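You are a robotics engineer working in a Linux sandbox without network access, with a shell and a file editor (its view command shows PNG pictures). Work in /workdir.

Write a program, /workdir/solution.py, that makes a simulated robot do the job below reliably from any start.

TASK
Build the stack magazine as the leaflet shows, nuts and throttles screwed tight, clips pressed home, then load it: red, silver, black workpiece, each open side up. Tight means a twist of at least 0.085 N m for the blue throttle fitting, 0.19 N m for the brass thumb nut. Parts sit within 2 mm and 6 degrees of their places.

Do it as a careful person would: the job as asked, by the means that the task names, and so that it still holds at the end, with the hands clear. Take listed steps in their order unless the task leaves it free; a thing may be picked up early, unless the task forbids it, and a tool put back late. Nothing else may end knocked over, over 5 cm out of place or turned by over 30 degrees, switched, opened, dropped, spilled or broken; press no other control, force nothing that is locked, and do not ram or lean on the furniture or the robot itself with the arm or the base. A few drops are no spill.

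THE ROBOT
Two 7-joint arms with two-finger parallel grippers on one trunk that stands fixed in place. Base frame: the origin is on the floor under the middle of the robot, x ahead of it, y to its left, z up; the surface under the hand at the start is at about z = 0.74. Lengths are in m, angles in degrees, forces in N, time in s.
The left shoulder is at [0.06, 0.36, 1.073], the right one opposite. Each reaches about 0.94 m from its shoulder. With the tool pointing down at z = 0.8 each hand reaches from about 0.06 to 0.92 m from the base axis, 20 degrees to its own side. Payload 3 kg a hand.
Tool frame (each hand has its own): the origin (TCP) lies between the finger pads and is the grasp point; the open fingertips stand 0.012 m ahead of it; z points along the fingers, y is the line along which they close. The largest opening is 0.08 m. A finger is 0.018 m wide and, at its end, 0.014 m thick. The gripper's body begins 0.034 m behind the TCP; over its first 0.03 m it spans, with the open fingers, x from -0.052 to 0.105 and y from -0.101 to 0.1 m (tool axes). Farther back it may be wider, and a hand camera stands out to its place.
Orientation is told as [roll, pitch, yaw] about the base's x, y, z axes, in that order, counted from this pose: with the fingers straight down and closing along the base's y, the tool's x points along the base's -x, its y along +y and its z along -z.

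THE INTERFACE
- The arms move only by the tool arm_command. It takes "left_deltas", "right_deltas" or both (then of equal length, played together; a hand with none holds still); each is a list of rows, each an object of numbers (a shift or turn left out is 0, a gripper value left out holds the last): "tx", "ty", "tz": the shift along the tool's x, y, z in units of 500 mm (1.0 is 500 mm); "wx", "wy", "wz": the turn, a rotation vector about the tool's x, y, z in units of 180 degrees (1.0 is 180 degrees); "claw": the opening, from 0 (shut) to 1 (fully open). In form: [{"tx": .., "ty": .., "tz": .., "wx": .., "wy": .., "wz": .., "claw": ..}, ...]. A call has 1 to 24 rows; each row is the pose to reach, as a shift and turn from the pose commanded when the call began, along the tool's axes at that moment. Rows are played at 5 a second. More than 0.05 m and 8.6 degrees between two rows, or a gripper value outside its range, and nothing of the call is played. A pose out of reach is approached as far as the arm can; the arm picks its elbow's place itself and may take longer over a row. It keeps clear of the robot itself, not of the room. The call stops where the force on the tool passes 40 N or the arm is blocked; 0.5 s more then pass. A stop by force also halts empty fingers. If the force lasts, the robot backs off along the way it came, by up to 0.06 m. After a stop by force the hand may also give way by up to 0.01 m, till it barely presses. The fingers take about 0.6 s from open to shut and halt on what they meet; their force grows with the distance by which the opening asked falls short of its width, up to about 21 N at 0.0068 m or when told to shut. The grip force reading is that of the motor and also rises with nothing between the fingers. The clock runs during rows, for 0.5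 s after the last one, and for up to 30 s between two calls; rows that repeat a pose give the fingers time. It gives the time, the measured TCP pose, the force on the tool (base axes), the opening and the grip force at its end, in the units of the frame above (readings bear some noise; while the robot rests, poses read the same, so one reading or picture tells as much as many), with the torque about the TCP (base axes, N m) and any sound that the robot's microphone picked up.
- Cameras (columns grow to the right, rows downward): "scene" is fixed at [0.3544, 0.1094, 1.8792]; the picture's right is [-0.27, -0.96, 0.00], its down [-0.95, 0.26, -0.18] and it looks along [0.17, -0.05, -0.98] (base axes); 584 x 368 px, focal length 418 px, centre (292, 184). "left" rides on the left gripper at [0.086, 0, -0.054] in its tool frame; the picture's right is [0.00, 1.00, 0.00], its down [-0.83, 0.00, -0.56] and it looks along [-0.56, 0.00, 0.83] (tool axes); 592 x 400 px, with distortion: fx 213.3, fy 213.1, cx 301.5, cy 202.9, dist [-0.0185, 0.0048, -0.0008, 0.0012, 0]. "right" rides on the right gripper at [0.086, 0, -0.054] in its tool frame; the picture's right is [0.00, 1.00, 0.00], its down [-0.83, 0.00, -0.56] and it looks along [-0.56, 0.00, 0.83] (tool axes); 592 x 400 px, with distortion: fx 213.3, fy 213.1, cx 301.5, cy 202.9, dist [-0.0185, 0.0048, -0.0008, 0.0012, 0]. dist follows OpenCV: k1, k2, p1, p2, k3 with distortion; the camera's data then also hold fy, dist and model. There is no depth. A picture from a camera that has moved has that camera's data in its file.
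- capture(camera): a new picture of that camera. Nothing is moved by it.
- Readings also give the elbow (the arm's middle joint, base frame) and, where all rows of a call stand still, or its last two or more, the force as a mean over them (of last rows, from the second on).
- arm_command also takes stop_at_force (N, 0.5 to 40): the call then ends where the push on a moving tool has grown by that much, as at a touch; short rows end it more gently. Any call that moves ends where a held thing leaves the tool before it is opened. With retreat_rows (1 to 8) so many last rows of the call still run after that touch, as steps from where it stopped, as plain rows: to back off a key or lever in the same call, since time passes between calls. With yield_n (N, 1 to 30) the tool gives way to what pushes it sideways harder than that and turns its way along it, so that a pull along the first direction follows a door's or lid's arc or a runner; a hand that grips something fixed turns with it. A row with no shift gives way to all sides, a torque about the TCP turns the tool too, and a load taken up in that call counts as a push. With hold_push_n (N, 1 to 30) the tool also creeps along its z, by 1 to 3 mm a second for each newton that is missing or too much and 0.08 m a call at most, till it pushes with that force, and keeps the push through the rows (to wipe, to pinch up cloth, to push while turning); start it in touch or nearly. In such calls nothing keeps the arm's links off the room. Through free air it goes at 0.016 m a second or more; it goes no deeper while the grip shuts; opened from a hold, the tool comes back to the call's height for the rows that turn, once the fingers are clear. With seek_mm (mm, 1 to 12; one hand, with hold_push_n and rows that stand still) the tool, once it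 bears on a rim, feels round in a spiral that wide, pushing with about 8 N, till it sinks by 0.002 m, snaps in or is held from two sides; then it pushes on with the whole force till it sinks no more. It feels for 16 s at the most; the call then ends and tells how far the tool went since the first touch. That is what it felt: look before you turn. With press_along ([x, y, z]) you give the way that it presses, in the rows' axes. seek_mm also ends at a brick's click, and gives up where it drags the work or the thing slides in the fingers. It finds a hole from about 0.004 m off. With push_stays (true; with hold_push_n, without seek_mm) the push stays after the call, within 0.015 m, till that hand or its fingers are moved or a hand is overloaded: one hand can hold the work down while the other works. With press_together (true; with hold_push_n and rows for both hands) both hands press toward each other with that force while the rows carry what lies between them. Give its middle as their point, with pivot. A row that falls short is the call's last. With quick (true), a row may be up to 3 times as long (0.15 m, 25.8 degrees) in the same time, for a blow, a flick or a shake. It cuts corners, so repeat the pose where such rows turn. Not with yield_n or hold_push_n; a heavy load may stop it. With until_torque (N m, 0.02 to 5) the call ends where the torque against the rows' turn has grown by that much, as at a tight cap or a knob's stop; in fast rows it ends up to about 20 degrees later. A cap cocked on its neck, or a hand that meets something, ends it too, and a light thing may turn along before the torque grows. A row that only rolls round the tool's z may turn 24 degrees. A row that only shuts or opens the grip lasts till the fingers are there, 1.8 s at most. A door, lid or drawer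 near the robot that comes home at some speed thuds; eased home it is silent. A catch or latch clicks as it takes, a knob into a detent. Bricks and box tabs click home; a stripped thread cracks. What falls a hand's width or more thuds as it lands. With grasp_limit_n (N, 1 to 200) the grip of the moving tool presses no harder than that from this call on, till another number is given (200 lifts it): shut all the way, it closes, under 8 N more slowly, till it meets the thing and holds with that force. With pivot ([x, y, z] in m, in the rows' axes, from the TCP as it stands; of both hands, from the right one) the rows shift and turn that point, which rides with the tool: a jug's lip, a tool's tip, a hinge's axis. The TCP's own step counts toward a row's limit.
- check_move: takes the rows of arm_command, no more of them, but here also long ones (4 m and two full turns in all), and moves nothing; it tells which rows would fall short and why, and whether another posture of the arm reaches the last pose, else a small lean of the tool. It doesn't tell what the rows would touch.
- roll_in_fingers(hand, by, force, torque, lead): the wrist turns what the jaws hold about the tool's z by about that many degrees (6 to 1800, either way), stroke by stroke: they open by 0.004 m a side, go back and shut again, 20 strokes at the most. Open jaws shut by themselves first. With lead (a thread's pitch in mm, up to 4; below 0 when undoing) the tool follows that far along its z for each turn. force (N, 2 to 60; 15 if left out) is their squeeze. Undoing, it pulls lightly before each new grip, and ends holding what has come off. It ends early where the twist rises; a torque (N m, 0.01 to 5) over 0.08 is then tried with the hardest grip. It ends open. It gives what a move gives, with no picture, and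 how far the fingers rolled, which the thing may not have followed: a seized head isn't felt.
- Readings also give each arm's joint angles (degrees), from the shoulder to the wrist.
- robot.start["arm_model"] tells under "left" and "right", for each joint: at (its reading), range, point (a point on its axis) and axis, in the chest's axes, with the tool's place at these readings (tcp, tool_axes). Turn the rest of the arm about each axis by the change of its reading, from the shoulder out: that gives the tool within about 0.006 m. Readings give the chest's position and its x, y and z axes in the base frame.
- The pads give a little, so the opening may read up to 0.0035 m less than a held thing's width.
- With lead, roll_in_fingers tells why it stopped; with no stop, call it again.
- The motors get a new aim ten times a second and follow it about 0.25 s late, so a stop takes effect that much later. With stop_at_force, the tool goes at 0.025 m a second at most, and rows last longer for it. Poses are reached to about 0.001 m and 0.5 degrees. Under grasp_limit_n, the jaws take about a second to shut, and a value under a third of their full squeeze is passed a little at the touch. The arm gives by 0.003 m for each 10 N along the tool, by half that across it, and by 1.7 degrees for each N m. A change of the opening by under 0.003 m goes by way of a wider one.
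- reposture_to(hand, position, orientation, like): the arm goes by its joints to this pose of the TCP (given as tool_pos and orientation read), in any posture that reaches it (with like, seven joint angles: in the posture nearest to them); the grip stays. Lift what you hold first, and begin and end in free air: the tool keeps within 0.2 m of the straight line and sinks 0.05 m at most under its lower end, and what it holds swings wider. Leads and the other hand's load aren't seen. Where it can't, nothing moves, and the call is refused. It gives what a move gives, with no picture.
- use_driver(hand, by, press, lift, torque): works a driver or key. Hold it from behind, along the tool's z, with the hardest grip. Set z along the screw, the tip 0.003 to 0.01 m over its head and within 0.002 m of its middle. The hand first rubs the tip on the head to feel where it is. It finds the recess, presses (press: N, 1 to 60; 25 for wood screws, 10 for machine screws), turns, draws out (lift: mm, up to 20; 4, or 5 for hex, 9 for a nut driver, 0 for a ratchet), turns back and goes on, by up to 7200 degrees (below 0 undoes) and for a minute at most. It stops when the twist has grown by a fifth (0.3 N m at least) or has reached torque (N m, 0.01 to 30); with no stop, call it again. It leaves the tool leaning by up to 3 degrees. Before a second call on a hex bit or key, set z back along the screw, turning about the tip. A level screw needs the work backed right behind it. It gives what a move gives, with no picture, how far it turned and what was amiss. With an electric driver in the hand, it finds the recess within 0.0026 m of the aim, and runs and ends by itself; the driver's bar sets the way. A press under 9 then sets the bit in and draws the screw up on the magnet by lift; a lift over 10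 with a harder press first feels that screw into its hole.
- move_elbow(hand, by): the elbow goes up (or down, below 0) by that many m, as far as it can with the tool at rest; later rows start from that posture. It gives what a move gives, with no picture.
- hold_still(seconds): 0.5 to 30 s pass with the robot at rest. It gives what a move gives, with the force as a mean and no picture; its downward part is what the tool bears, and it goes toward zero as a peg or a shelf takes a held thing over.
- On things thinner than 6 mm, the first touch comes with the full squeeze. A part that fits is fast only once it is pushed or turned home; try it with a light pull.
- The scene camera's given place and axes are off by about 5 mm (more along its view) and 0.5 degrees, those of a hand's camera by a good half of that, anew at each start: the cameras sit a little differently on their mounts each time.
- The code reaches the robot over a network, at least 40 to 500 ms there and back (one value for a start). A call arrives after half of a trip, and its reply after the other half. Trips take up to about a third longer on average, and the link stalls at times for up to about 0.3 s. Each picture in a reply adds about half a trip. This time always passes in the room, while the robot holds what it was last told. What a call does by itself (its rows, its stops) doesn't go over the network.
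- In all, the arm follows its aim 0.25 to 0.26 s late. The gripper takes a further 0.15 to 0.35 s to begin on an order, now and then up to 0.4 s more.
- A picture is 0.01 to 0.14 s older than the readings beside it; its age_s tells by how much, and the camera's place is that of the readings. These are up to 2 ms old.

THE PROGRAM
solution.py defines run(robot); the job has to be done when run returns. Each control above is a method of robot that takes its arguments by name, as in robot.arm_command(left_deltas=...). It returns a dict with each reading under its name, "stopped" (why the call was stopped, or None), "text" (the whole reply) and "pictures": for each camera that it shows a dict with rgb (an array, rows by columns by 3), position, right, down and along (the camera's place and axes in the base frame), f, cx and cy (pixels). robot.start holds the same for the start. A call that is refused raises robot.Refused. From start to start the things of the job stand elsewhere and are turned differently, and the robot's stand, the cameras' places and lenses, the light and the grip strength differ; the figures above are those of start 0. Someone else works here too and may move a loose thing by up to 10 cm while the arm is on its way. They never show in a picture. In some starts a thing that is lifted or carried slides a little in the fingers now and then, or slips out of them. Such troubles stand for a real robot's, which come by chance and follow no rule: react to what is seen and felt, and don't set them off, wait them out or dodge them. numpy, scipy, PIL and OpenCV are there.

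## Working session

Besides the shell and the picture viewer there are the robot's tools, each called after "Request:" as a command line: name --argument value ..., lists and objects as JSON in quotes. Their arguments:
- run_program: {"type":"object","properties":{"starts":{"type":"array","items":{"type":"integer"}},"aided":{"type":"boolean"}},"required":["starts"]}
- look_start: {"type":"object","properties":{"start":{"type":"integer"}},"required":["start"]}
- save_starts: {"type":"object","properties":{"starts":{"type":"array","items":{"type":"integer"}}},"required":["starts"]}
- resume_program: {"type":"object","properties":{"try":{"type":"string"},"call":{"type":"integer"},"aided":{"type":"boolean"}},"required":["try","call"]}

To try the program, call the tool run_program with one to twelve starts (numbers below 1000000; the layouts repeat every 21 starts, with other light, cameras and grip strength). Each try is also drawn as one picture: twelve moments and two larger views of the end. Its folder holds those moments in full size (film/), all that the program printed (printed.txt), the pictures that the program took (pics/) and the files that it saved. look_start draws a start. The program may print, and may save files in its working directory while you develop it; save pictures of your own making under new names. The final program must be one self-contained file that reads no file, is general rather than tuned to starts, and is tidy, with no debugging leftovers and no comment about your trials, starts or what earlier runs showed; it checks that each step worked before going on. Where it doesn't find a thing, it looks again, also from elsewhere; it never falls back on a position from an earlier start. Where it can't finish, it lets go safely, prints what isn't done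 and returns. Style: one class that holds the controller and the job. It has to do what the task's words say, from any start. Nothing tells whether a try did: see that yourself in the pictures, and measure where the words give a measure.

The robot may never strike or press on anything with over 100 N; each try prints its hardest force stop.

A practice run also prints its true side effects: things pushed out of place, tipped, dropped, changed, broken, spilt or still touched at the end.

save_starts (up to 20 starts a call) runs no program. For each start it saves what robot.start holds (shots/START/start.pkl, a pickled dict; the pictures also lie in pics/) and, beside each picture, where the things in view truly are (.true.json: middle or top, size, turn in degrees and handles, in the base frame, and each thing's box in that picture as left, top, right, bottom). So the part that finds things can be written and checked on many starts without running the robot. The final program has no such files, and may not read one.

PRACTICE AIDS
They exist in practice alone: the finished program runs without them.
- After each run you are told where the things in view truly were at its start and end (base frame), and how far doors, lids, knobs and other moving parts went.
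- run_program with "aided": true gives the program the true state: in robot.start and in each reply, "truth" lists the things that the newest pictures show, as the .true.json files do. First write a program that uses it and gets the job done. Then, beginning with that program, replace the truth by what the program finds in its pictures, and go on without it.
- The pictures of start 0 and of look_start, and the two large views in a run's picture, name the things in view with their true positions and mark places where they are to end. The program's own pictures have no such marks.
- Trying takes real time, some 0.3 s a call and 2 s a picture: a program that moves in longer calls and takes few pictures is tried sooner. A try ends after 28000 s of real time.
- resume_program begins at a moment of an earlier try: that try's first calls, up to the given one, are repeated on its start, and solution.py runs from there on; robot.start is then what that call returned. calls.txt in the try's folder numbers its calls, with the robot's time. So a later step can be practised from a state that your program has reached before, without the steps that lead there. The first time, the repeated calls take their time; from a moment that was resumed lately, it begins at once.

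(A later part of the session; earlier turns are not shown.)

Request:
run_program --starts '[147,149,150,152,153,155,156,158,160,162,164,166]' --aided true

```text
start 147: the program ran to its end; ended at 723 s after 338 calls; force stops 0; side effects: none; picture: runs/042_start147/film.png
truly, at the start (base frame, m): feeder base plate middle [0.7, 0.075, 0.771], turned -90.0 degrees; gold guide rail middle [0.74, 0.362, 0.753], turned -90.0 degrees; gold guide rail middle [0.886, 0.417, 0.753], turned 89.0 degrees; white pusher middle [0.678, 0.366, 0.751], turned -77.0 degrees; orange link pin middle [0.505, 0.301, 0.756], turned -92.0 degrees; red end stop middle [0.839, 0.37, 0.756], turned -179.0 degrees; blue tube bridge middle [0.843, -0.229, 0.75], turned 39.0 degrees; clear magazine tube middle [0.595, -0.113, 0.775], turned 138.0 degrees; red workpiece middle [0.526, -0.235, 0.752], turned 150.0 degrees; silver workpiece middle [0.713, -0.173, 0.752], turned 11.0 degrees; black workpiece middle [0.603, -0.253, 0.752], turned -51.0 degrees; push cylinder middle [0.555, 0.32, 0.751], turned -97.0 degrees; blue throttle fitting middle [0.789, -0.08, 0.757], turned 171.0 degrees; blue throttle fitting middle [0.623, 0.08, 0.757], turned 8.0 degrees; black reed switch middle [0.543, 0.022, 0.772], turned -91.0 degrees; black reed switch middle [0.542, -0.024, 0.772], turned -91.0 degrees
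truly, at the end (base frame, m): feeder base plate middle [0.7, 0.075, 0.771], turned -90.0 degrees; gold guide rail middle [0.74, 0.362, 0.753], turned -90.0 degrees; gold guide rail middle [0.886, 0.417, 0.753], turned 89.0 degrees; white pusher middle [0.678, 0.366, 0.751], turned -77.0 degrees; orange link pin middle [0.48, 0.239, 0.756], turned 57.0 degrees; red end stop middle [0.839, 0.37, 0.756], turned -179.0 degrees; blue tube bridge middle [0.843, -0.229, 0.75], turned 39.0 degrees; clear magazine tube middle [0.595, -0.113, 0.775], turned 138.0 degrees; red workpiece middle [0.563, -0.248, 0.752], turned 152.0 degrees; silver workpiece middle [0.713, -0.173, 0.752], turned 11.0 degrees; black workpiece middle [0.603, -0.253, 0.752], turned -51.0 degrees; push cylinder middle [0.555, 0.32, 0.751], turned -97.0 degrees; blue throttle fitting middle [0.789, -0.08, 0.757], turned 171.0 degrees; blue throttle fitting middle [0.487, 0.32, 0.749], turned 179.0 degrees; black reed switch middle [0.543, 0.022, 0.772], turned -91.0 degrees; black reed switch middle [0.478, -0.026, 0.751], turned -152.0 degrees
.t > DEV.cap: raise SystemError('time cap')
                        ^^^^^^^^^^^^^^^^^^^^^^^^^^^^^
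SystemError: time cap

start 149: the program ran to its end; ended at 724 s after 258 calls; force stops 0; side effects: sf reed0 on the floor; picture: runs/042_start149/film.png
truly, at the start (base frame, m): feeder base plate middle [0.7, -0.075, 0.771], turned -90.0 degrees; gold guide rail middle [0.695, 0.293, 0.753], turned 2.0 degrees; gold guide rail middle [0.931, 0.198, 0.753], turned 21.0 degrees; white pusher middle [0.619, 0.184, 0.751], turned -138.0 degrees; orange link pin middle [0.617, -0.072, 0.756], turned 56.0 degrees; red end stop middle [0.553, 0.086, 0.756], turned -97.0 degrees; blue tube bridge middle [0.851, -0.394, 0.75], turned -39.0 degrees; clear magazine tube middle [0.619, -0.422, 0.775], turned 51.0 degrees; red workpiece middle [0.483, -0.111, 0.752], turned -115.0 degrees; silver workpiece middle [0.652, -0.315, 0.752], turned 46.0 degrees; black workpiece middle [0.746, -0.346, 0.752], turned -105.0 degrees; push cylinder middle [0.536, 0.221, 0.751], turned -87.0 degrees; blue throttle fitting middle [0.462, 0.209, 0.757], turned 95.0 degrees; blue throttle fitting middle [0.618, -0.027, 0.757], turned -111.0 degrees; black reed switch middle [0.559, -0.123, 0.772], turned -90.0 degrees; black reed switch middle [0.559, -0.169, 0.772], turned -90.0 degrees
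truly, at the end (base frame, m): feeder base plate middle [0.7, -0.084, 0.771], turned -90.0 degrees; gold guide rail middle [0.695, 0.293, 0.753], turned 2.0 degrees; gold guide rail middle [0.931, 0.198, 0.753], turned 21.0 degrees; white pusher middle [0.619, 0.184, 0.751], turned -138.0 degrees; orange link pin middle [0.76, 0.2, 0.756], turned 151.0 degrees; red end stop middle [0.553, 0.086, 0.756], turned -97.0 degrees; blue tube bridge middle [0.851, -0.394, 0.75], turned -39.0 degrees; clear magazine tube middle [0.619, -0.422, 0.775], turned 51.0 degrees; red workpiece middle [0.48, -0.14, 0.752], turned -45.0 degrees; silver workpiece middle [0.652, -0.315, 0.752], turned 46.0 degrees; black workpiece middle [0.746, -0.346, 0.752], turned -105.0 degrees; push cylinder middle [0.536, 0.221, 0.751], turned -87.0 degrees; blue throttle fitting middle [0.462, 0.209, 0.757], turned 95.0 degrees; blue throttle fitting middle [0.618, -0.027, 0.757], turned -111.0 degrees; black reed switch middle [0.559, -0.169, 0.772], turned -90.0 degrees; green light sensor middle [0.499, 0.012, 0.752], turned -9.0 degrees
.t > DEV.cap: raise SystemError('time cap')
                        ^^^^^^^^^^^^^^^^^^^^^^^^^^^^^
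SystemError: time cap

start 150: the program ran to its end; ended at 726 s after 323 calls; force stops 0; side effects: none; picture: runs/042_start150/film.png
truly, at the start (base frame, m): feeder base plate middle [0.788, -0.019, 0.771], turned -83.0 degrees; gold guide rail middle [0.671, 0.371, 0.753], turned -2.0 degrees; gold guide rail middle [0.89, 0.321, 0.753], turned -2.0 degrees; white pusher middle [0.631, 0.245, 0.751], turned -72.0 degrees; orange link pin middle [0.681, -0.019, 0.756], turned 48.0 degrees; red end stop middle [0.669, 0.137, 0.756], turned -139.0 degrees; blue tube bridge middle [0.778, -0.316, 0.75], turned 11.0 degrees; clear magazine tube middle [0.657, -0.243, 0.775], turned -51.0 degrees; red workpiece middle [0.933, -0.393, 0.752], turned 115.0 degrees; silver workpiece middle [0.655, -0.359, 0.752], turned 72.0 degrees; black workpiece middle [0.573, -0.299, 0.752], turned -56.0 degrees; push cylinder middle [0.526, 0.094, 0.751], turned -83.0 degrees; blue throttle fitting middle [0.682, 0.041, 0.757], turned 132.0 degrees; blue throttle fitting middle [0.688, 0.08, 0.757], turned -83.0 degrees; black reed switch middle [0.595, -0.067, 0.772], turned -90.0 degrees; black reed switch middle [0.595, -0.113, 0.772], turned -90.0 degrees
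truly, at the end (base frame, m): feeder base plate middle [0.788, -0.019, 0.771], turned -83.0 degrees; gold guide rail middle [0.671, 0.371, 0.753], turned -2.0 degrees; gold guide rail middle [0.89, 0.321, 0.753], turned -2.0 degrees; white pusher middle [0.631, 0.245, 0.751], turned -72.0 degrees; orange link pin middle [0.74, 0.261, 0.756], turned 178.0 degrees; red end stop middle [0.669, 0.137, 0.756], turned -139.0 degrees; blue tube bridge middle [0.778, -0.316, 0.75], turned 11.0 degrees; clear magazine tube middle [0.657, -0.243, 0.775], turned -51.0 degrees; red workpiece middle [0.933, -0.393, 0.752], turned 115.0 degrees; silver workpiece middle [0.655, -0.359, 0.752], turned 72.0 degrees; black workpiece middle [0.573, -0.299, 0.752], turned -56.0 degrees; push cylinder middle [0.526, 0.094, 0.751], turned -83.0 degrees; blue throttle fitting middle [0.519, -0.12, 0.749], turned 119.0 degrees; blue throttle fitting middle [0.688, 0.08, 0.757], turned -83.0 degrees; black reed switch middle [0.595, -0.067, 0.772], turned -90.0 degrees; black reed switch middle [0.595, -0.113, 0.772], turned -90.0 degrees
.t > DEV.cap: raise SystemError('time cap')
                        ^^^^^^^^^^^^^^^^^^^^^^^^^^^^^
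SystemError: time cap

start 152: the program ran to its end; ended at 739 s after 317 calls; force stops 0; side effects: none; picture: runs/042_start152/film.png
truly, at the start (base frame, m): feeder base plate middle [0.707, 0.033, 0.771], turned -89.0 degrees; gold guide rail middle [0.693, 0.405, 0.753], turned 2.0 degrees; gold guide rail middle [0.923, 0.315, 0.753], turned 163.0 degrees; white pusher middle [0.55, 0.335, 0.751], turned 106.0 degrees; orange link pin middle [0.591, 0.153, 0.756], turned 127.0 degrees; red end stop middle [0.703, 0.314, 0.756], turned -3.0 degrees; blue tube bridge middle [0.762, -0.216, 0.75], turned -92.0 degrees; clear magazine tube middle [0.698, -0.317, 0.775], turned -78.0 degrees; red workpiece middle [0.585, -0.154, 0.752], turned -158.0 degrees; silver workpiece middle [0.799, -0.324, 0.752], turned 81.0 degrees; black workpiece middle [0.546, -0.224, 0.752], turned 81.0 degrees; push cylinder middle [0.618, 0.276, 0.751], turned -97.0 degrees; blue throttle fitting middle [0.58, 0.047, 0.757], turned 111.0 degrees; blue throttle fitting middle [0.802, 0.311, 0.757], turned 72.0 degrees; black reed switch middle [0.527, 0.005, 0.772], turned -90.0 degrees; black reed switch middle [0.527, -0.041, 0.772], turned -90.0 degrees
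truly, at the end (base frame, m): feeder base plate middle [0.707, 0.033, 0.771], turned -89.0 degrees; gold guide rail middle [0.693, 0.405, 0.753], turned 2.0 degrees; gold guide rail middle [0.923, 0.315, 0.753], turned 163.0 degrees; white pusher middle [0.55, 0.335, 0.751], turned 106.0 degrees; orange link pin middle [0.5, -0.14, 0.756], turned 152.0 degrees; red end stop middle [0.707, 0.313, 0.756], turned -9.0 degrees; blue tube bridge middle [0.762, -0.216, 0.75], turned -92.0 degrees; clear magazine tube middle [0.698, -0.317, 0.775], turned -78.0 degrees; red workpiece middle [0.585, -0.154, 0.752], turned -158.0 degrees; silver workpiece middle [0.799, -0.324, 0.752], turned 81.0 degrees; black workpiece middle [0.546, -0.224, 0.752], turned 81.0 degrees; push cylinder middle [0.618, 0.276, 0.751], turned -97.0 degrees; blue throttle fitting middle [0.58, 0.047, 0.757], turned 111.0 degrees; blue throttle fitting middle [0.601, 0.118, 0.749], turned -1.0 degrees; black reed switch middle [0.527, 0.005, 0.772], turned -90.0 degrees; black reed switch middle [0.48, 0.219, 0.751], turned 120.0 degrees
.t > DEV.cap: raise SystemError('time cap')
                        ^^^^^^^^^^^^^^^^^^^^^^^^^^^^^
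SystemError: time cap

start 153: the program ran to its end; ended at 721 s after 296 calls; force stops 0; side effects: none; picture: runs/042_start153/film.png
truly, at the start (base frame, m): feeder base plate middle [0.742, -0.023, 0.771], turned -83.0 degrees; gold guide rail middle [0.656, 0.233, 0.753], turned -157.0 degrees; gold guide rail middle [0.812, 0.31, 0.753], turned 95.0 degrees; white pusher middle [0.913, 0.308, 0.751], turned -115.0 degrees; orange link pin middle [0.474, -0.024, 0.756], turned 156.0 degrees; red end stop middle [0.593, 0.145, 0.756], turned 75.0 degrees; blue tube bridge middle [0.829, -0.306, 0.75], turned -49.0 degrees; clear magazine tube middle [0.489, -0.2, 0.775], turned -144.0 degrees; red workpiece middle [0.564, -0.192, 0.752], turned 108.0 degrees; silver workpiece middle [0.697, -0.268, 0.752], turned -35.0 degrees; black workpiece middle [0.644, -0.34, 0.752], turned 169.0 degrees; push cylinder middle [0.61, 0.336, 0.751], turned 177.0 degrees; blue throttle fitting middle [0.627, -0.065, 0.757], turned -64.0 degrees; blue throttle fitting middle [0.623, -0.219, 0.757], turned 107.0 degrees; black reed switch middle [0.533, -0.062, 0.772], turned -88.0 degrees; black reed switch middle [0.535, -0.108, 0.772], turned -88.0 degrees
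truly, at the end (base frame, m): feeder base plate middle [0.742, -0.022, 0.771], turned -83.0 degrees; gold guide rail middle [0.656, 0.233, 0.753], turned -157.0 degrees; gold guide rail middle [0.812, 0.31, 0.753], turned 95.0 degrees; white pusher middle [0.913, 0.308, 0.751], turned -115.0 degrees; orange link pin middle [0.62, 0.02, 0.756], turned -15.0 degrees; red end stop middle [0.593, 0.145, 0.756], turned 75.0 degrees; blue tube bridge middle [0.829, -0.306, 0.75], turned -49.0 degrees; clear magazine tube middle [0.489, -0.2, 0.775], turned -144.0 degrees; red workpiece middle [0.564, -0.192, 0.752], turned 108.0 degrees; silver workpiece middle [0.697, -0.268, 0.752], turned -35.0 degrees; black workpiece middle [0.644, -0.34, 0.752], turned 169.0 degrees; push cylinder middle [0.61, 0.336, 0.751], turned 177.0 degrees; blue throttle fitting middle [0.627, -0.065, 0.757], turned -64.0 degrees; blue throttle fitting middle [0.623, -0.219, 0.757], turned 107.0 degrees; black reed switch middle [0.528, -0.048, 0.77], turned -88.0 degrees; black reed switch middle [0.535, -0.108, 0.772], turned -87.0 degrees
.t > DEV.cap: raise SystemError('time cap')
                        ^^^^^^^^^^^^^^^^^^^^^^^^^^^^^
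SystemError: time cap

start 155: the program ran to its end; ended at 721 s after 344 calls; force stops 0; side effects: sf pin on the floor; picture: runs/042_start155/film.png
truly, at the start (base frame, m): feeder base plate middle [0.73, 0.0, 0.771], turned -89.0 degrees; gold guide rail middle [0.619, 0.207, 0.753], turned -81.0 degrees; gold guide rail middle [0.811, 0.297, 0.753], turned -84.0 degrees; white pusher middle [0.905, 0.311, 0.751], turned -108.0 degrees; orange link pin middle [0.526, -0.082, 0.756], turned -129.0 degrees; red end stop middle [0.558, 0.348, 0.756], turned -25.0 degrees; blue tube bridge middle [0.941, -0.295, 0.75], turned -104.0 degrees; clear magazine tube middle [0.838, -0.333, 0.775], turned 145.0 degrees; red workpiece middle [0.654, -0.3, 0.752], turned 88.0 degrees; silver workpiece middle [0.556, -0.261, 0.752], turned -92.0 degrees; black workpiece middle [0.728, -0.278, 0.752], turned 112.0 degrees; push cylinder middle [0.682, 0.4, 0.751], turned 6.0 degrees; blue throttle fitting middle [0.498, 0.094, 0.757], turned 75.0 degrees; blue throttle fitting middle [0.834, 0.04, 0.757], turned -38.0 degrees; black reed switch middle [0.603, -0.079, 0.772], turned -88.0 degrees; black reed switch middle [0.605, -0.125, 0.772], turned -88.0 degrees
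truly, at the end (base frame, m): feeder base plate middle [0.73, 0.0, 0.771], turned -89.0 degrees; gold guide rail middle [0.619, 0.207, 0.753], turned -81.0 degrees; gold guide rail middle [0.811, 0.297, 0.753], turned -84.0 degrees; white pusher middle [0.905, 0.311, 0.751], turned -108.0 degrees; orange link pin middle [0.403, 0.193, 0.007], turned -148.0 degrees; red end stop middle [0.54, -0.041, 0.756], turned 0.0 degrees; blue tube bridge middle [0.941, -0.295, 0.75], turned -104.0 degrees; clear magazine tube middle [0.838, -0.333, 0.775], turned 145.0 degrees; red workpiece middle [0.654, -0.3, 0.752], turned 88.0 degrees; silver workpiece middle [0.556, -0.261, 0.752], turned -92.0 degrees; black workpiece middle [0.728, -0.278, 0.752], turned 112.0 degrees; push cylinder middle [0.682, 0.4, 0.751], turned 6.0 degrees; blue throttle fitting middle [0.521, 0.065, 0.749], turned -31.0 degrees; blue throttle fitting middle [0.834, 0.04, 0.757], turned -38.0 degrees; black reed switch middle [0.603, -0.079, 0.772], turned -88.0 degrees; black reed switch middle [0.605, -0.125, 0.772], turned -88.0 degrees
.t > DEV.cap: raise SystemError('time cap')
                        ^^^^^^^^^^^^^^^^^^^^^^^^^^^^^
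SystemError: time cap

start 156: the program ran to its end; ended at 723 s after 312 calls; force stops 0; side effects: none; picture: runs/042_start156/film.png
truly, at the start (base frame, m): feeder base plate middle [0.7, -0.025, 0.771], turned -90.0 degrees; gold guide rail middle [0.732, 0.306, 0.753], turned -89.0 degrees; gold guide rail middle [0.856, 0.306, 0.753], turned -26.0 degrees; white pusher middle [0.584, 0.213, 0.751], turned 168.0 degrees; orange link pin middle [0.512, -0.028, 0.756], turned -61.0 degrees; red end stop middle [0.486, 0.222, 0.756], turned 80.0 degrees; blue tube bridge middle [0.777, -0.282, 0.75], turned -97.0 degrees; clear magazine tube middle [0.662, -0.274, 0.775], turned -88.0 degrees; red workpiece middle [0.902, -0.402, 0.752], turned -25.0 degrees; silver workpiece middle [0.57, -0.242, 0.752], turned 145.0 degrees; black workpiece middle [0.497, -0.227, 0.752], turned 125.0 degrees; push cylinder middle [0.518, 0.327, 0.751], turned -47.0 degrees; blue throttle fitting middle [0.487, 0.1, 0.757], turned 36.0 degrees; blue throttle fitting middle [0.528, -0.158, 0.757], turned -97.0 degrees; black reed switch middle [0.578, -0.036, 0.772], turned -100.0 degrees; black reed switch middle [0.57, -0.081, 0.772], turned -100.0 degrees
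truly, at the end (base frame, m): feeder base plate middle [0.7, -0.025, 0.771], turned -90.0 degrees; gold guide rail middle [0.732, 0.306, 0.753], turned -89.0 degrees; gold guide rail middle [0.856, 0.306, 0.753], turned -26.0 degrees; white pusher middle [0.584, 0.213, 0.751], turned 168.0 degrees; red end stop middle [0.473, 0.174, 0.749], turned 127.0 degrees; blue tube bridge middle [0.777, -0.282, 0.75], turned -97.0 degrees; clear magazine tube middle [0.662, -0.274, 0.775], turned -88.0 degrees; red workpiece middle [0.902, -0.402, 0.752], turned -25.0 degrees; silver workpiece middle [0.57, -0.242, 0.752], turned 145.0 degrees; black workpiece middle [0.497, -0.227, 0.752], turned 125.0 degrees; push cylinder middle [0.518, 0.327, 0.751], turned -47.0 degrees; blue throttle fitting middle [0.487, 0.1, 0.757], turned 36.0 degrees; blue throttle fitting middle [0.528, -0.158, 0.757], turned -97.0 degrees; black reed switch middle [0.578, -0.036, 0.772], turned -100.0 degrees; black reed switch middle [0.57, -0.081, 0.772], turned -100.0 degrees; green light sensor middle [0.522, 0.142, 0.752], turned -92.0 degrees
.t > DEV.cap: raise SystemError('time cap')
                        ^^^^^^^^^^^^^^^^^^^^^^^^^^^^^
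SystemError: time cap

start 158: the program ran to its end; ended at 721 s after 323 calls; force stops 0; side effects: sf eye is still touched; picture: runs/042_start158/film.png
truly, at the start (base frame, m): feeder base plate middle [0.541, 0.146, 0.771], turned -93.0 degrees; gold guide rail middle [0.582, 0.496, 0.753], turned -97.0 degrees; gold guide rail middle [0.724, 0.51, 0.753], turned 58.0 degrees; white pusher middle [0.496, 0.548, 0.751], turned -4.0 degrees; orange link pin middle [0.394, -0.184, 0.756], turned -34.0 degrees; red end stop middle [0.469, 0.399, 0.756], turned -165.0 degrees; blue tube bridge middle [0.569, -0.128, 0.75], turned -178.0 degrees; clear magazine tube middle [0.45, -0.099, 0.775], turned 171.0 degrees; red workpiece middle [0.626, -0.222, 0.752], turned -89.0 degrees; silver workpiece middle [0.359, -0.077, 0.752], turned -34.0 degrees; black workpiece middle [0.407, 0.006, 0.752], turned 96.0 degrees; push cylinder middle [0.359, 0.423, 0.751], turned 151.0 degrees; blue throttle fitting middle [0.301, -0.016, 0.757], turned -65.0 degrees; blue throttle fitting middle [0.295, 0.324, 0.757], turned -130.0 degrees; black reed switch middle [0.342, 0.112, 0.772], turned -89.0 degrees; black reed switch middle [0.343, 0.066, 0.772], turned -89.0 degrees
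truly, at the end (base frame, m): feeder base plate middle [0.541, 0.146, 0.771], turned -93.0 degrees; gold guide rail middle [0.724, 0.51, 0.753], turned 58.0 degrees; orange link pin middle [0.72, -0.141, 0.756], turned -46.0 degrees; red end stop middle [0.469, 0.399, 0.756], turned -165.0 degrees; blue tube bridge middle [0.569, -0.128, 0.75], turned -178.0 degrees; clear magazine tube middle [0.404, -0.139, 0.775], turned 177.0 degrees; red workpiece middle [0.626, -0.222, 0.752], turned -89.0 degrees; silver workpiece middle [0.359, -0.077, 0.752], turned -34.0 degrees; black workpiece middle [0.407, 0.006, 0.752], turned 96.0 degrees; push cylinder middle [0.359, 0.423, 0.751], turned 151.0 degrees; blue throttle fitting middle [0.301, -0.016, 0.757], turned -65.0 degrees; blue throttle fitting middle [0.295, 0.324, 0.757], turned -130.0 degrees; black reed switch middle [0.338, 0.117, 0.772], turned -90.0 degrees; black reed switch middle [0.458, 0.259, 0.751], turned 151.0 degrees; green light sensor middle [0.44, 0.202, 0.752], turned -60.0 degrees; brass thumb nut middle [0.422, 0.096, 0.751], turned -97.0 degrees
.t > DEV.cap: raise SystemError('time cap')
                        ^^^^^^^^^^^^^^^^^^^^^^^^^^^^^
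SystemError: time cap

start 160: the program ran to its end; ended at 725 s after 303 calls; force stops 0; side effects: sf choke1 on the floor; picture: runs/042_start160/film.png
truly, at the start (base frame, m): feeder base plate middle [0.723, 0.045, 0.771], turned -85.0 degrees; gold guide rail middle [0.687, 0.362, 0.753], turned 178.0 degrees; gold guide rail middle [0.885, 0.379, 0.753], turned 16.0 degrees; white pusher middle [0.49, 0.383, 0.751], turned 50.0 degrees; orange link pin middle [0.479, 0.206, 0.756], turned 74.0 degrees; red end stop middle [0.524, 0.276, 0.756], turned 38.0 degrees; blue tube bridge middle [0.76, -0.243, 0.75], turned 41.0 degrees; clear magazine tube middle [0.464, -0.302, 0.775], turned 81.0 degrees; red workpiece middle [0.575, -0.172, 0.752], turned 1.0 degrees; silver workpiece middle [0.534, -0.301, 0.752], turned 9.0 degrees; black workpiece middle [0.478, -0.051, 0.752], turned 55.0 degrees; push cylinder middle [0.716, 0.314, 0.751], turned 174.0 degrees; blue throttle fitting middle [0.604, 0.163, 0.757], turned 134.0 degrees; blue throttle fitting middle [0.468, 0.083, 0.757], turned -156.0 degrees; black reed switch middle [0.545, -0.017, 0.772], turned -90.0 degrees; black reed switch middle [0.545, -0.063, 0.772], turned -90.0 degrees
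truly, at the end (base frame, m): feeder base plate middle [0.723, 0.045, 0.771], turned -85.0 degrees; gold guide rail middle [0.687, 0.362, 0.753], turned 178.0 degrees; gold guide rail middle [0.885, 0.379, 0.753], turned 16.0 degrees; white pusher middle [0.49, 0.383, 0.751], turned 50.0 degrees; orange link pin middle [0.5, -0.2, 0.756], turned 62.0 degrees; red end stop middle [0.524, 0.276, 0.756], turned 38.0 degrees; blue tube bridge middle [0.76, -0.243, 0.75], turned 41.0 degrees; clear magazine tube middle [0.464, -0.302, 0.775], turned 81.0 degrees; red workpiece middle [0.575, -0.172, 0.752], turned 1.0 degrees; silver workpiece middle [0.534, -0.301, 0.752], turned 9.0 degrees; black workpiece middle [0.478, -0.051, 0.752], turned 55.0 degrees; push cylinder middle [0.716, 0.314, 0.751], turned 174.0 degrees; blue throttle fitting middle [0.604, 0.163, 0.757], turned 134.0 degrees; black reed switch middle [0.545, -0.017, 0.772], turned -90.0 degrees; black reed switch middle [0.545, -0.063, 0.772], turned -90.0 degrees; green light sensor middle [0.547, 0.194, 0.752], turned -98.0 degrees
.t > DEV.cap: raise SystemError('time cap')
                        ^^^^^^^^^^^^^^^^^^^^^^^^^^^^^
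SystemError: time cap

start 162: the program ran to its end; ended at 722 s after 309 calls; force stops 0; side effects: none; picture: runs/042_start162/film.png
truly, at the start (base frame, m): feeder base plate middle [0.746, -0.021, 0.771], turned -91.0 degrees; gold guide rail middle [0.718, 0.275, 0.753], turned -102.0 degrees; gold guide rail middle [0.856, 0.313, 0.753], turned 92.0 degrees; white pusher middle [0.501, 0.231, 0.751], turned 125.0 degrees; orange link pin middle [0.626, -0.155, 0.756], turned -123.0 degrees; red end stop middle [0.792, 0.278, 0.756], turned 84.0 degrees; blue tube bridge middle [0.856, -0.306, 0.75], turned -9.0 degrees; clear magazine tube middle [0.554, -0.267, 0.775], turned 18.0 degrees; red workpiece middle [0.471, -0.123, 0.752], turned 45.0 degrees; silver workpiece middle [0.635, 0.05, 0.752], turned -98.0 degrees; black workpiece middle [0.519, -0.395, 0.752], turned 84.0 degrees; push cylinder middle [0.606, 0.257, 0.751], turned 110.0 degrees; blue throttle fitting middle [0.471, 0.051, 0.757], turned 170.0 degrees; blue throttle fitting middle [0.634, -0.008, 0.757], turned -108.0 degrees; black reed switch middle [0.545, -0.067, 0.772], turned -90.0 degrees; black reed switch middle [0.545, -0.113, 0.772], turned -90.0 degrees
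truly, at the end (base frame, m): feeder base plate middle [0.746, -0.021, 0.771], turned -91.0 degrees; gold guide rail middle [0.718, 0.275, 0.753], turned -102.0 degrees; gold guide rail middle [0.856, 0.313, 0.753], turned 92.0 degrees; white pusher middle [0.501, 0.231, 0.751], turned 125.0 degrees; orange link pin middle [0.62, -0.201, 0.747], turned -121.0 degrees; red end stop middle [0.792, 0.278, 0.756], turned 84.0 degrees; blue tube bridge middle [0.856, -0.306, 0.75], turned -9.0 degrees; clear magazine tube middle [0.554, -0.267, 0.775], turned 18.0 degrees; red workpiece middle [0.471, -0.123, 0.752], turned 45.0 degrees; silver workpiece middle [0.635, 0.05, 0.752], turned -98.0 degrees; black workpiece middle [0.519, -0.395, 0.752], turned 84.0 degrees; push cylinder middle [0.606, 0.257, 0.751], turned 110.0 degrees; blue throttle fitting middle [0.471, 0.051, 0.757], turned 170.0 degrees; blue throttle fitting middle [0.634, -0.008, 0.757], turned -108.0 degrees; black reed switch middle [0.545, -0.067, 0.772], turned -90.0 degrees; black reed switch middle [0.46, -0.241, 0.746], turned 1.0 degrees
.t > DEV.cap: raise SystemError('time cap')
                        ^^^^^^^^^^^^^^^^^^^^^^^^^^^^^
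SystemError: time cap

start 164: the program ran to its end; ended at 726 s after 325 calls; force stops 0; side effects: sf choke1 on the floor; picture: runs/042_start164/film.png
truly, at the start (base frame, m): feeder base plate middle [0.75, -0.025, 0.771], turned -90.0 degrees; gold guide rail middle [0.696, 0.352, 0.753], turned 9.0 degrees; gold guide rail middle [0.855, 0.278, 0.753], turned -88.0 degrees; white pusher middle [0.762, 0.245, 0.751], turned -66.0 degrees; orange link pin middle [0.527, -0.143, 0.756], turned 144.0 degrees; red end stop middle [0.531, -0.022, 0.756], turned -35.0 degrees; blue tube bridge middle [0.848, -0.382, 0.75], turned 22.0 degrees; clear magazine tube middle [0.729, -0.289, 0.775], turned 168.0 degrees; red workpiece middle [0.56, -0.362, 0.752], turned -129.0 degrees; silver workpiece middle [0.557, -0.207, 0.752], turned -1.0 degrees; black workpiece middle [0.634, -0.365, 0.752], turned -129.0 degrees; push cylinder middle [0.663, 0.178, 0.751], turned -90.0 degrees; blue throttle fitting middle [0.867, 0.149, 0.757], turned 175.0 degrees; blue throttle fitting middle [0.65, -0.085, 0.757], turned -106.0 degrees; black reed switch middle [0.595, -0.067, 0.772], turned -90.0 degrees; black reed switch middle [0.595, -0.113, 0.772], turned -90.0 degrees
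truly, at the end (base frame, m): feeder base plate middle [0.75, -0.025, 0.771], turned -90.0 degrees; gold guide rail middle [0.696, 0.352, 0.753], turned 9.0 degrees; gold guide rail middle [0.855, 0.278, 0.753], turned -88.0 degrees; white pusher middle [0.762, 0.245, 0.751], turned -66.0 degrees; orange link pin middle [0.559, 0.28, 0.756], turned 73.0 degrees; red end stop middle [0.531, -0.022, 0.756], turned -35.0 degrees; blue tube bridge middle [0.848, -0.382, 0.75], turned 22.0 degrees; clear magazine tube middle [0.729, -0.289, 0.775], turned 168.0 degrees; red workpiece middle [0.56, -0.362, 0.752], turned -129.0 degrees; silver workpiece middle [0.557, -0.207, 0.752], turned -1.0 degrees; black workpiece middle [0.634, -0.365, 0.752], turned -129.0 degrees; push cylinder middle [0.663, 0.178, 0.751], turned -90.0 degrees; blue throttle fitting middle [0.867, 0.149, 0.757], turned 175.0 degrees; blue throttle fitting middle [0.528, -0.343, 0.009], turned 57.0 degrees; black reed switch middle [0.595, -0.067, 0.772], turned -90.0 degrees; black reed switch middle [0.519, 0.12, 0.751], turned -61.0 degrees
.t > DEV.cap: raise SystemError('time cap')
                        ^^^^^^^^^^^^^^^^^^^^^^^^^^^^^
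SystemError: time cap

start 166: the program ran to its end; ended at 744 s after 283 calls; force stops 0; side effects: none; picture: runs/042_start166/film.png
truly, at the start (base frame, m): feeder base plate middle [0.756, -0.003, 0.771], turned -91.0 degrees; gold guide rail middle [0.942, 0.332, 0.753], turned 106.0 degrees; gold guide rail middle [0.641, 0.427, 0.753], turned -11.0 degrees; white pusher middle [0.864, 0.303, 0.751], turned -82.0 degrees; orange link pin middle [0.679, 0.111, 0.756], turned -116.0 degrees; red end stop middle [0.524, 0.108, 0.756], turned 102.0 degrees; blue tube bridge middle [0.838, -0.323, 0.75], turned 134.0 degrees; clear magazine tube middle [0.684, -0.261, 0.775], turned 143.0 degrees; red workpiece middle [0.663, -0.185, 0.752], turned -12.0 degrees; silver workpiece middle [0.605, -0.262, 0.752], turned 58.0 degrees; black workpiece middle [0.576, -0.187, 0.752], turned 110.0 degrees; push cylinder middle [0.643, 0.313, 0.751], turned 131.0 degrees; blue throttle fitting middle [0.652, 0.028, 0.757], turned 166.0 degrees; blue throttle fitting middle [0.533, 0.308, 0.757], turned -94.0 degrees; black reed switch middle [0.595, -0.017, 0.772], turned -90.0 degrees; black reed switch middle [0.595, -0.063, 0.772], turned -90.0 degrees
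truly, at the end (base frame, m): feeder base plate middle [0.756, -0.003, 0.771], turned -91.0 degrees; gold guide rail middle [0.641, 0.427, 0.753], turned -11.0 degrees; orange link pin middle [0.759, 0.32, 0.756], turned -34.0 degrees; red end stop middle [0.524, 0.108, 0.756], turned 102.0 degrees; blue tube bridge middle [0.838, -0.323, 0.75], turned 134.0 degrees; clear magazine tube middle [0.684, -0.261, 0.775], turned 143.0 degrees; red workpiece middle [0.663, -0.185, 0.752], turned -12.0 degrees; silver workpiece middle [0.605, -0.262, 0.752], turned 58.0 degrees; black workpiece middle [0.576, -0.187, 0.752], turned 110.0 degrees; push cylinder middle [0.643, 0.313, 0.751], turned 131.0 degrees; blue throttle fitting middle [0.652, 0.028, 0.757], turned 166.0 degrees; blue throttle fitting middle [0.533, 0.308, 0.757], turned -94.0 degrees; black reed switch middle [0.533, 0.007, 0.746], turned -104.0 degrees; black reed switch middle [0.552, -0.078, 0.746], turned 67.0 degrees; green light sensor middle [0.53, 0.252, 0.752], turned -165.0 degrees; brass thumb nut middle [0.84, -0.17, 0.751], turned -99.0 degrees
.t > DEV.cap: raise SystemError('time cap')
                        ^^^^^^^^^^^^^^^^^^^^^^^^^^^^^
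SystemError: time cap
```

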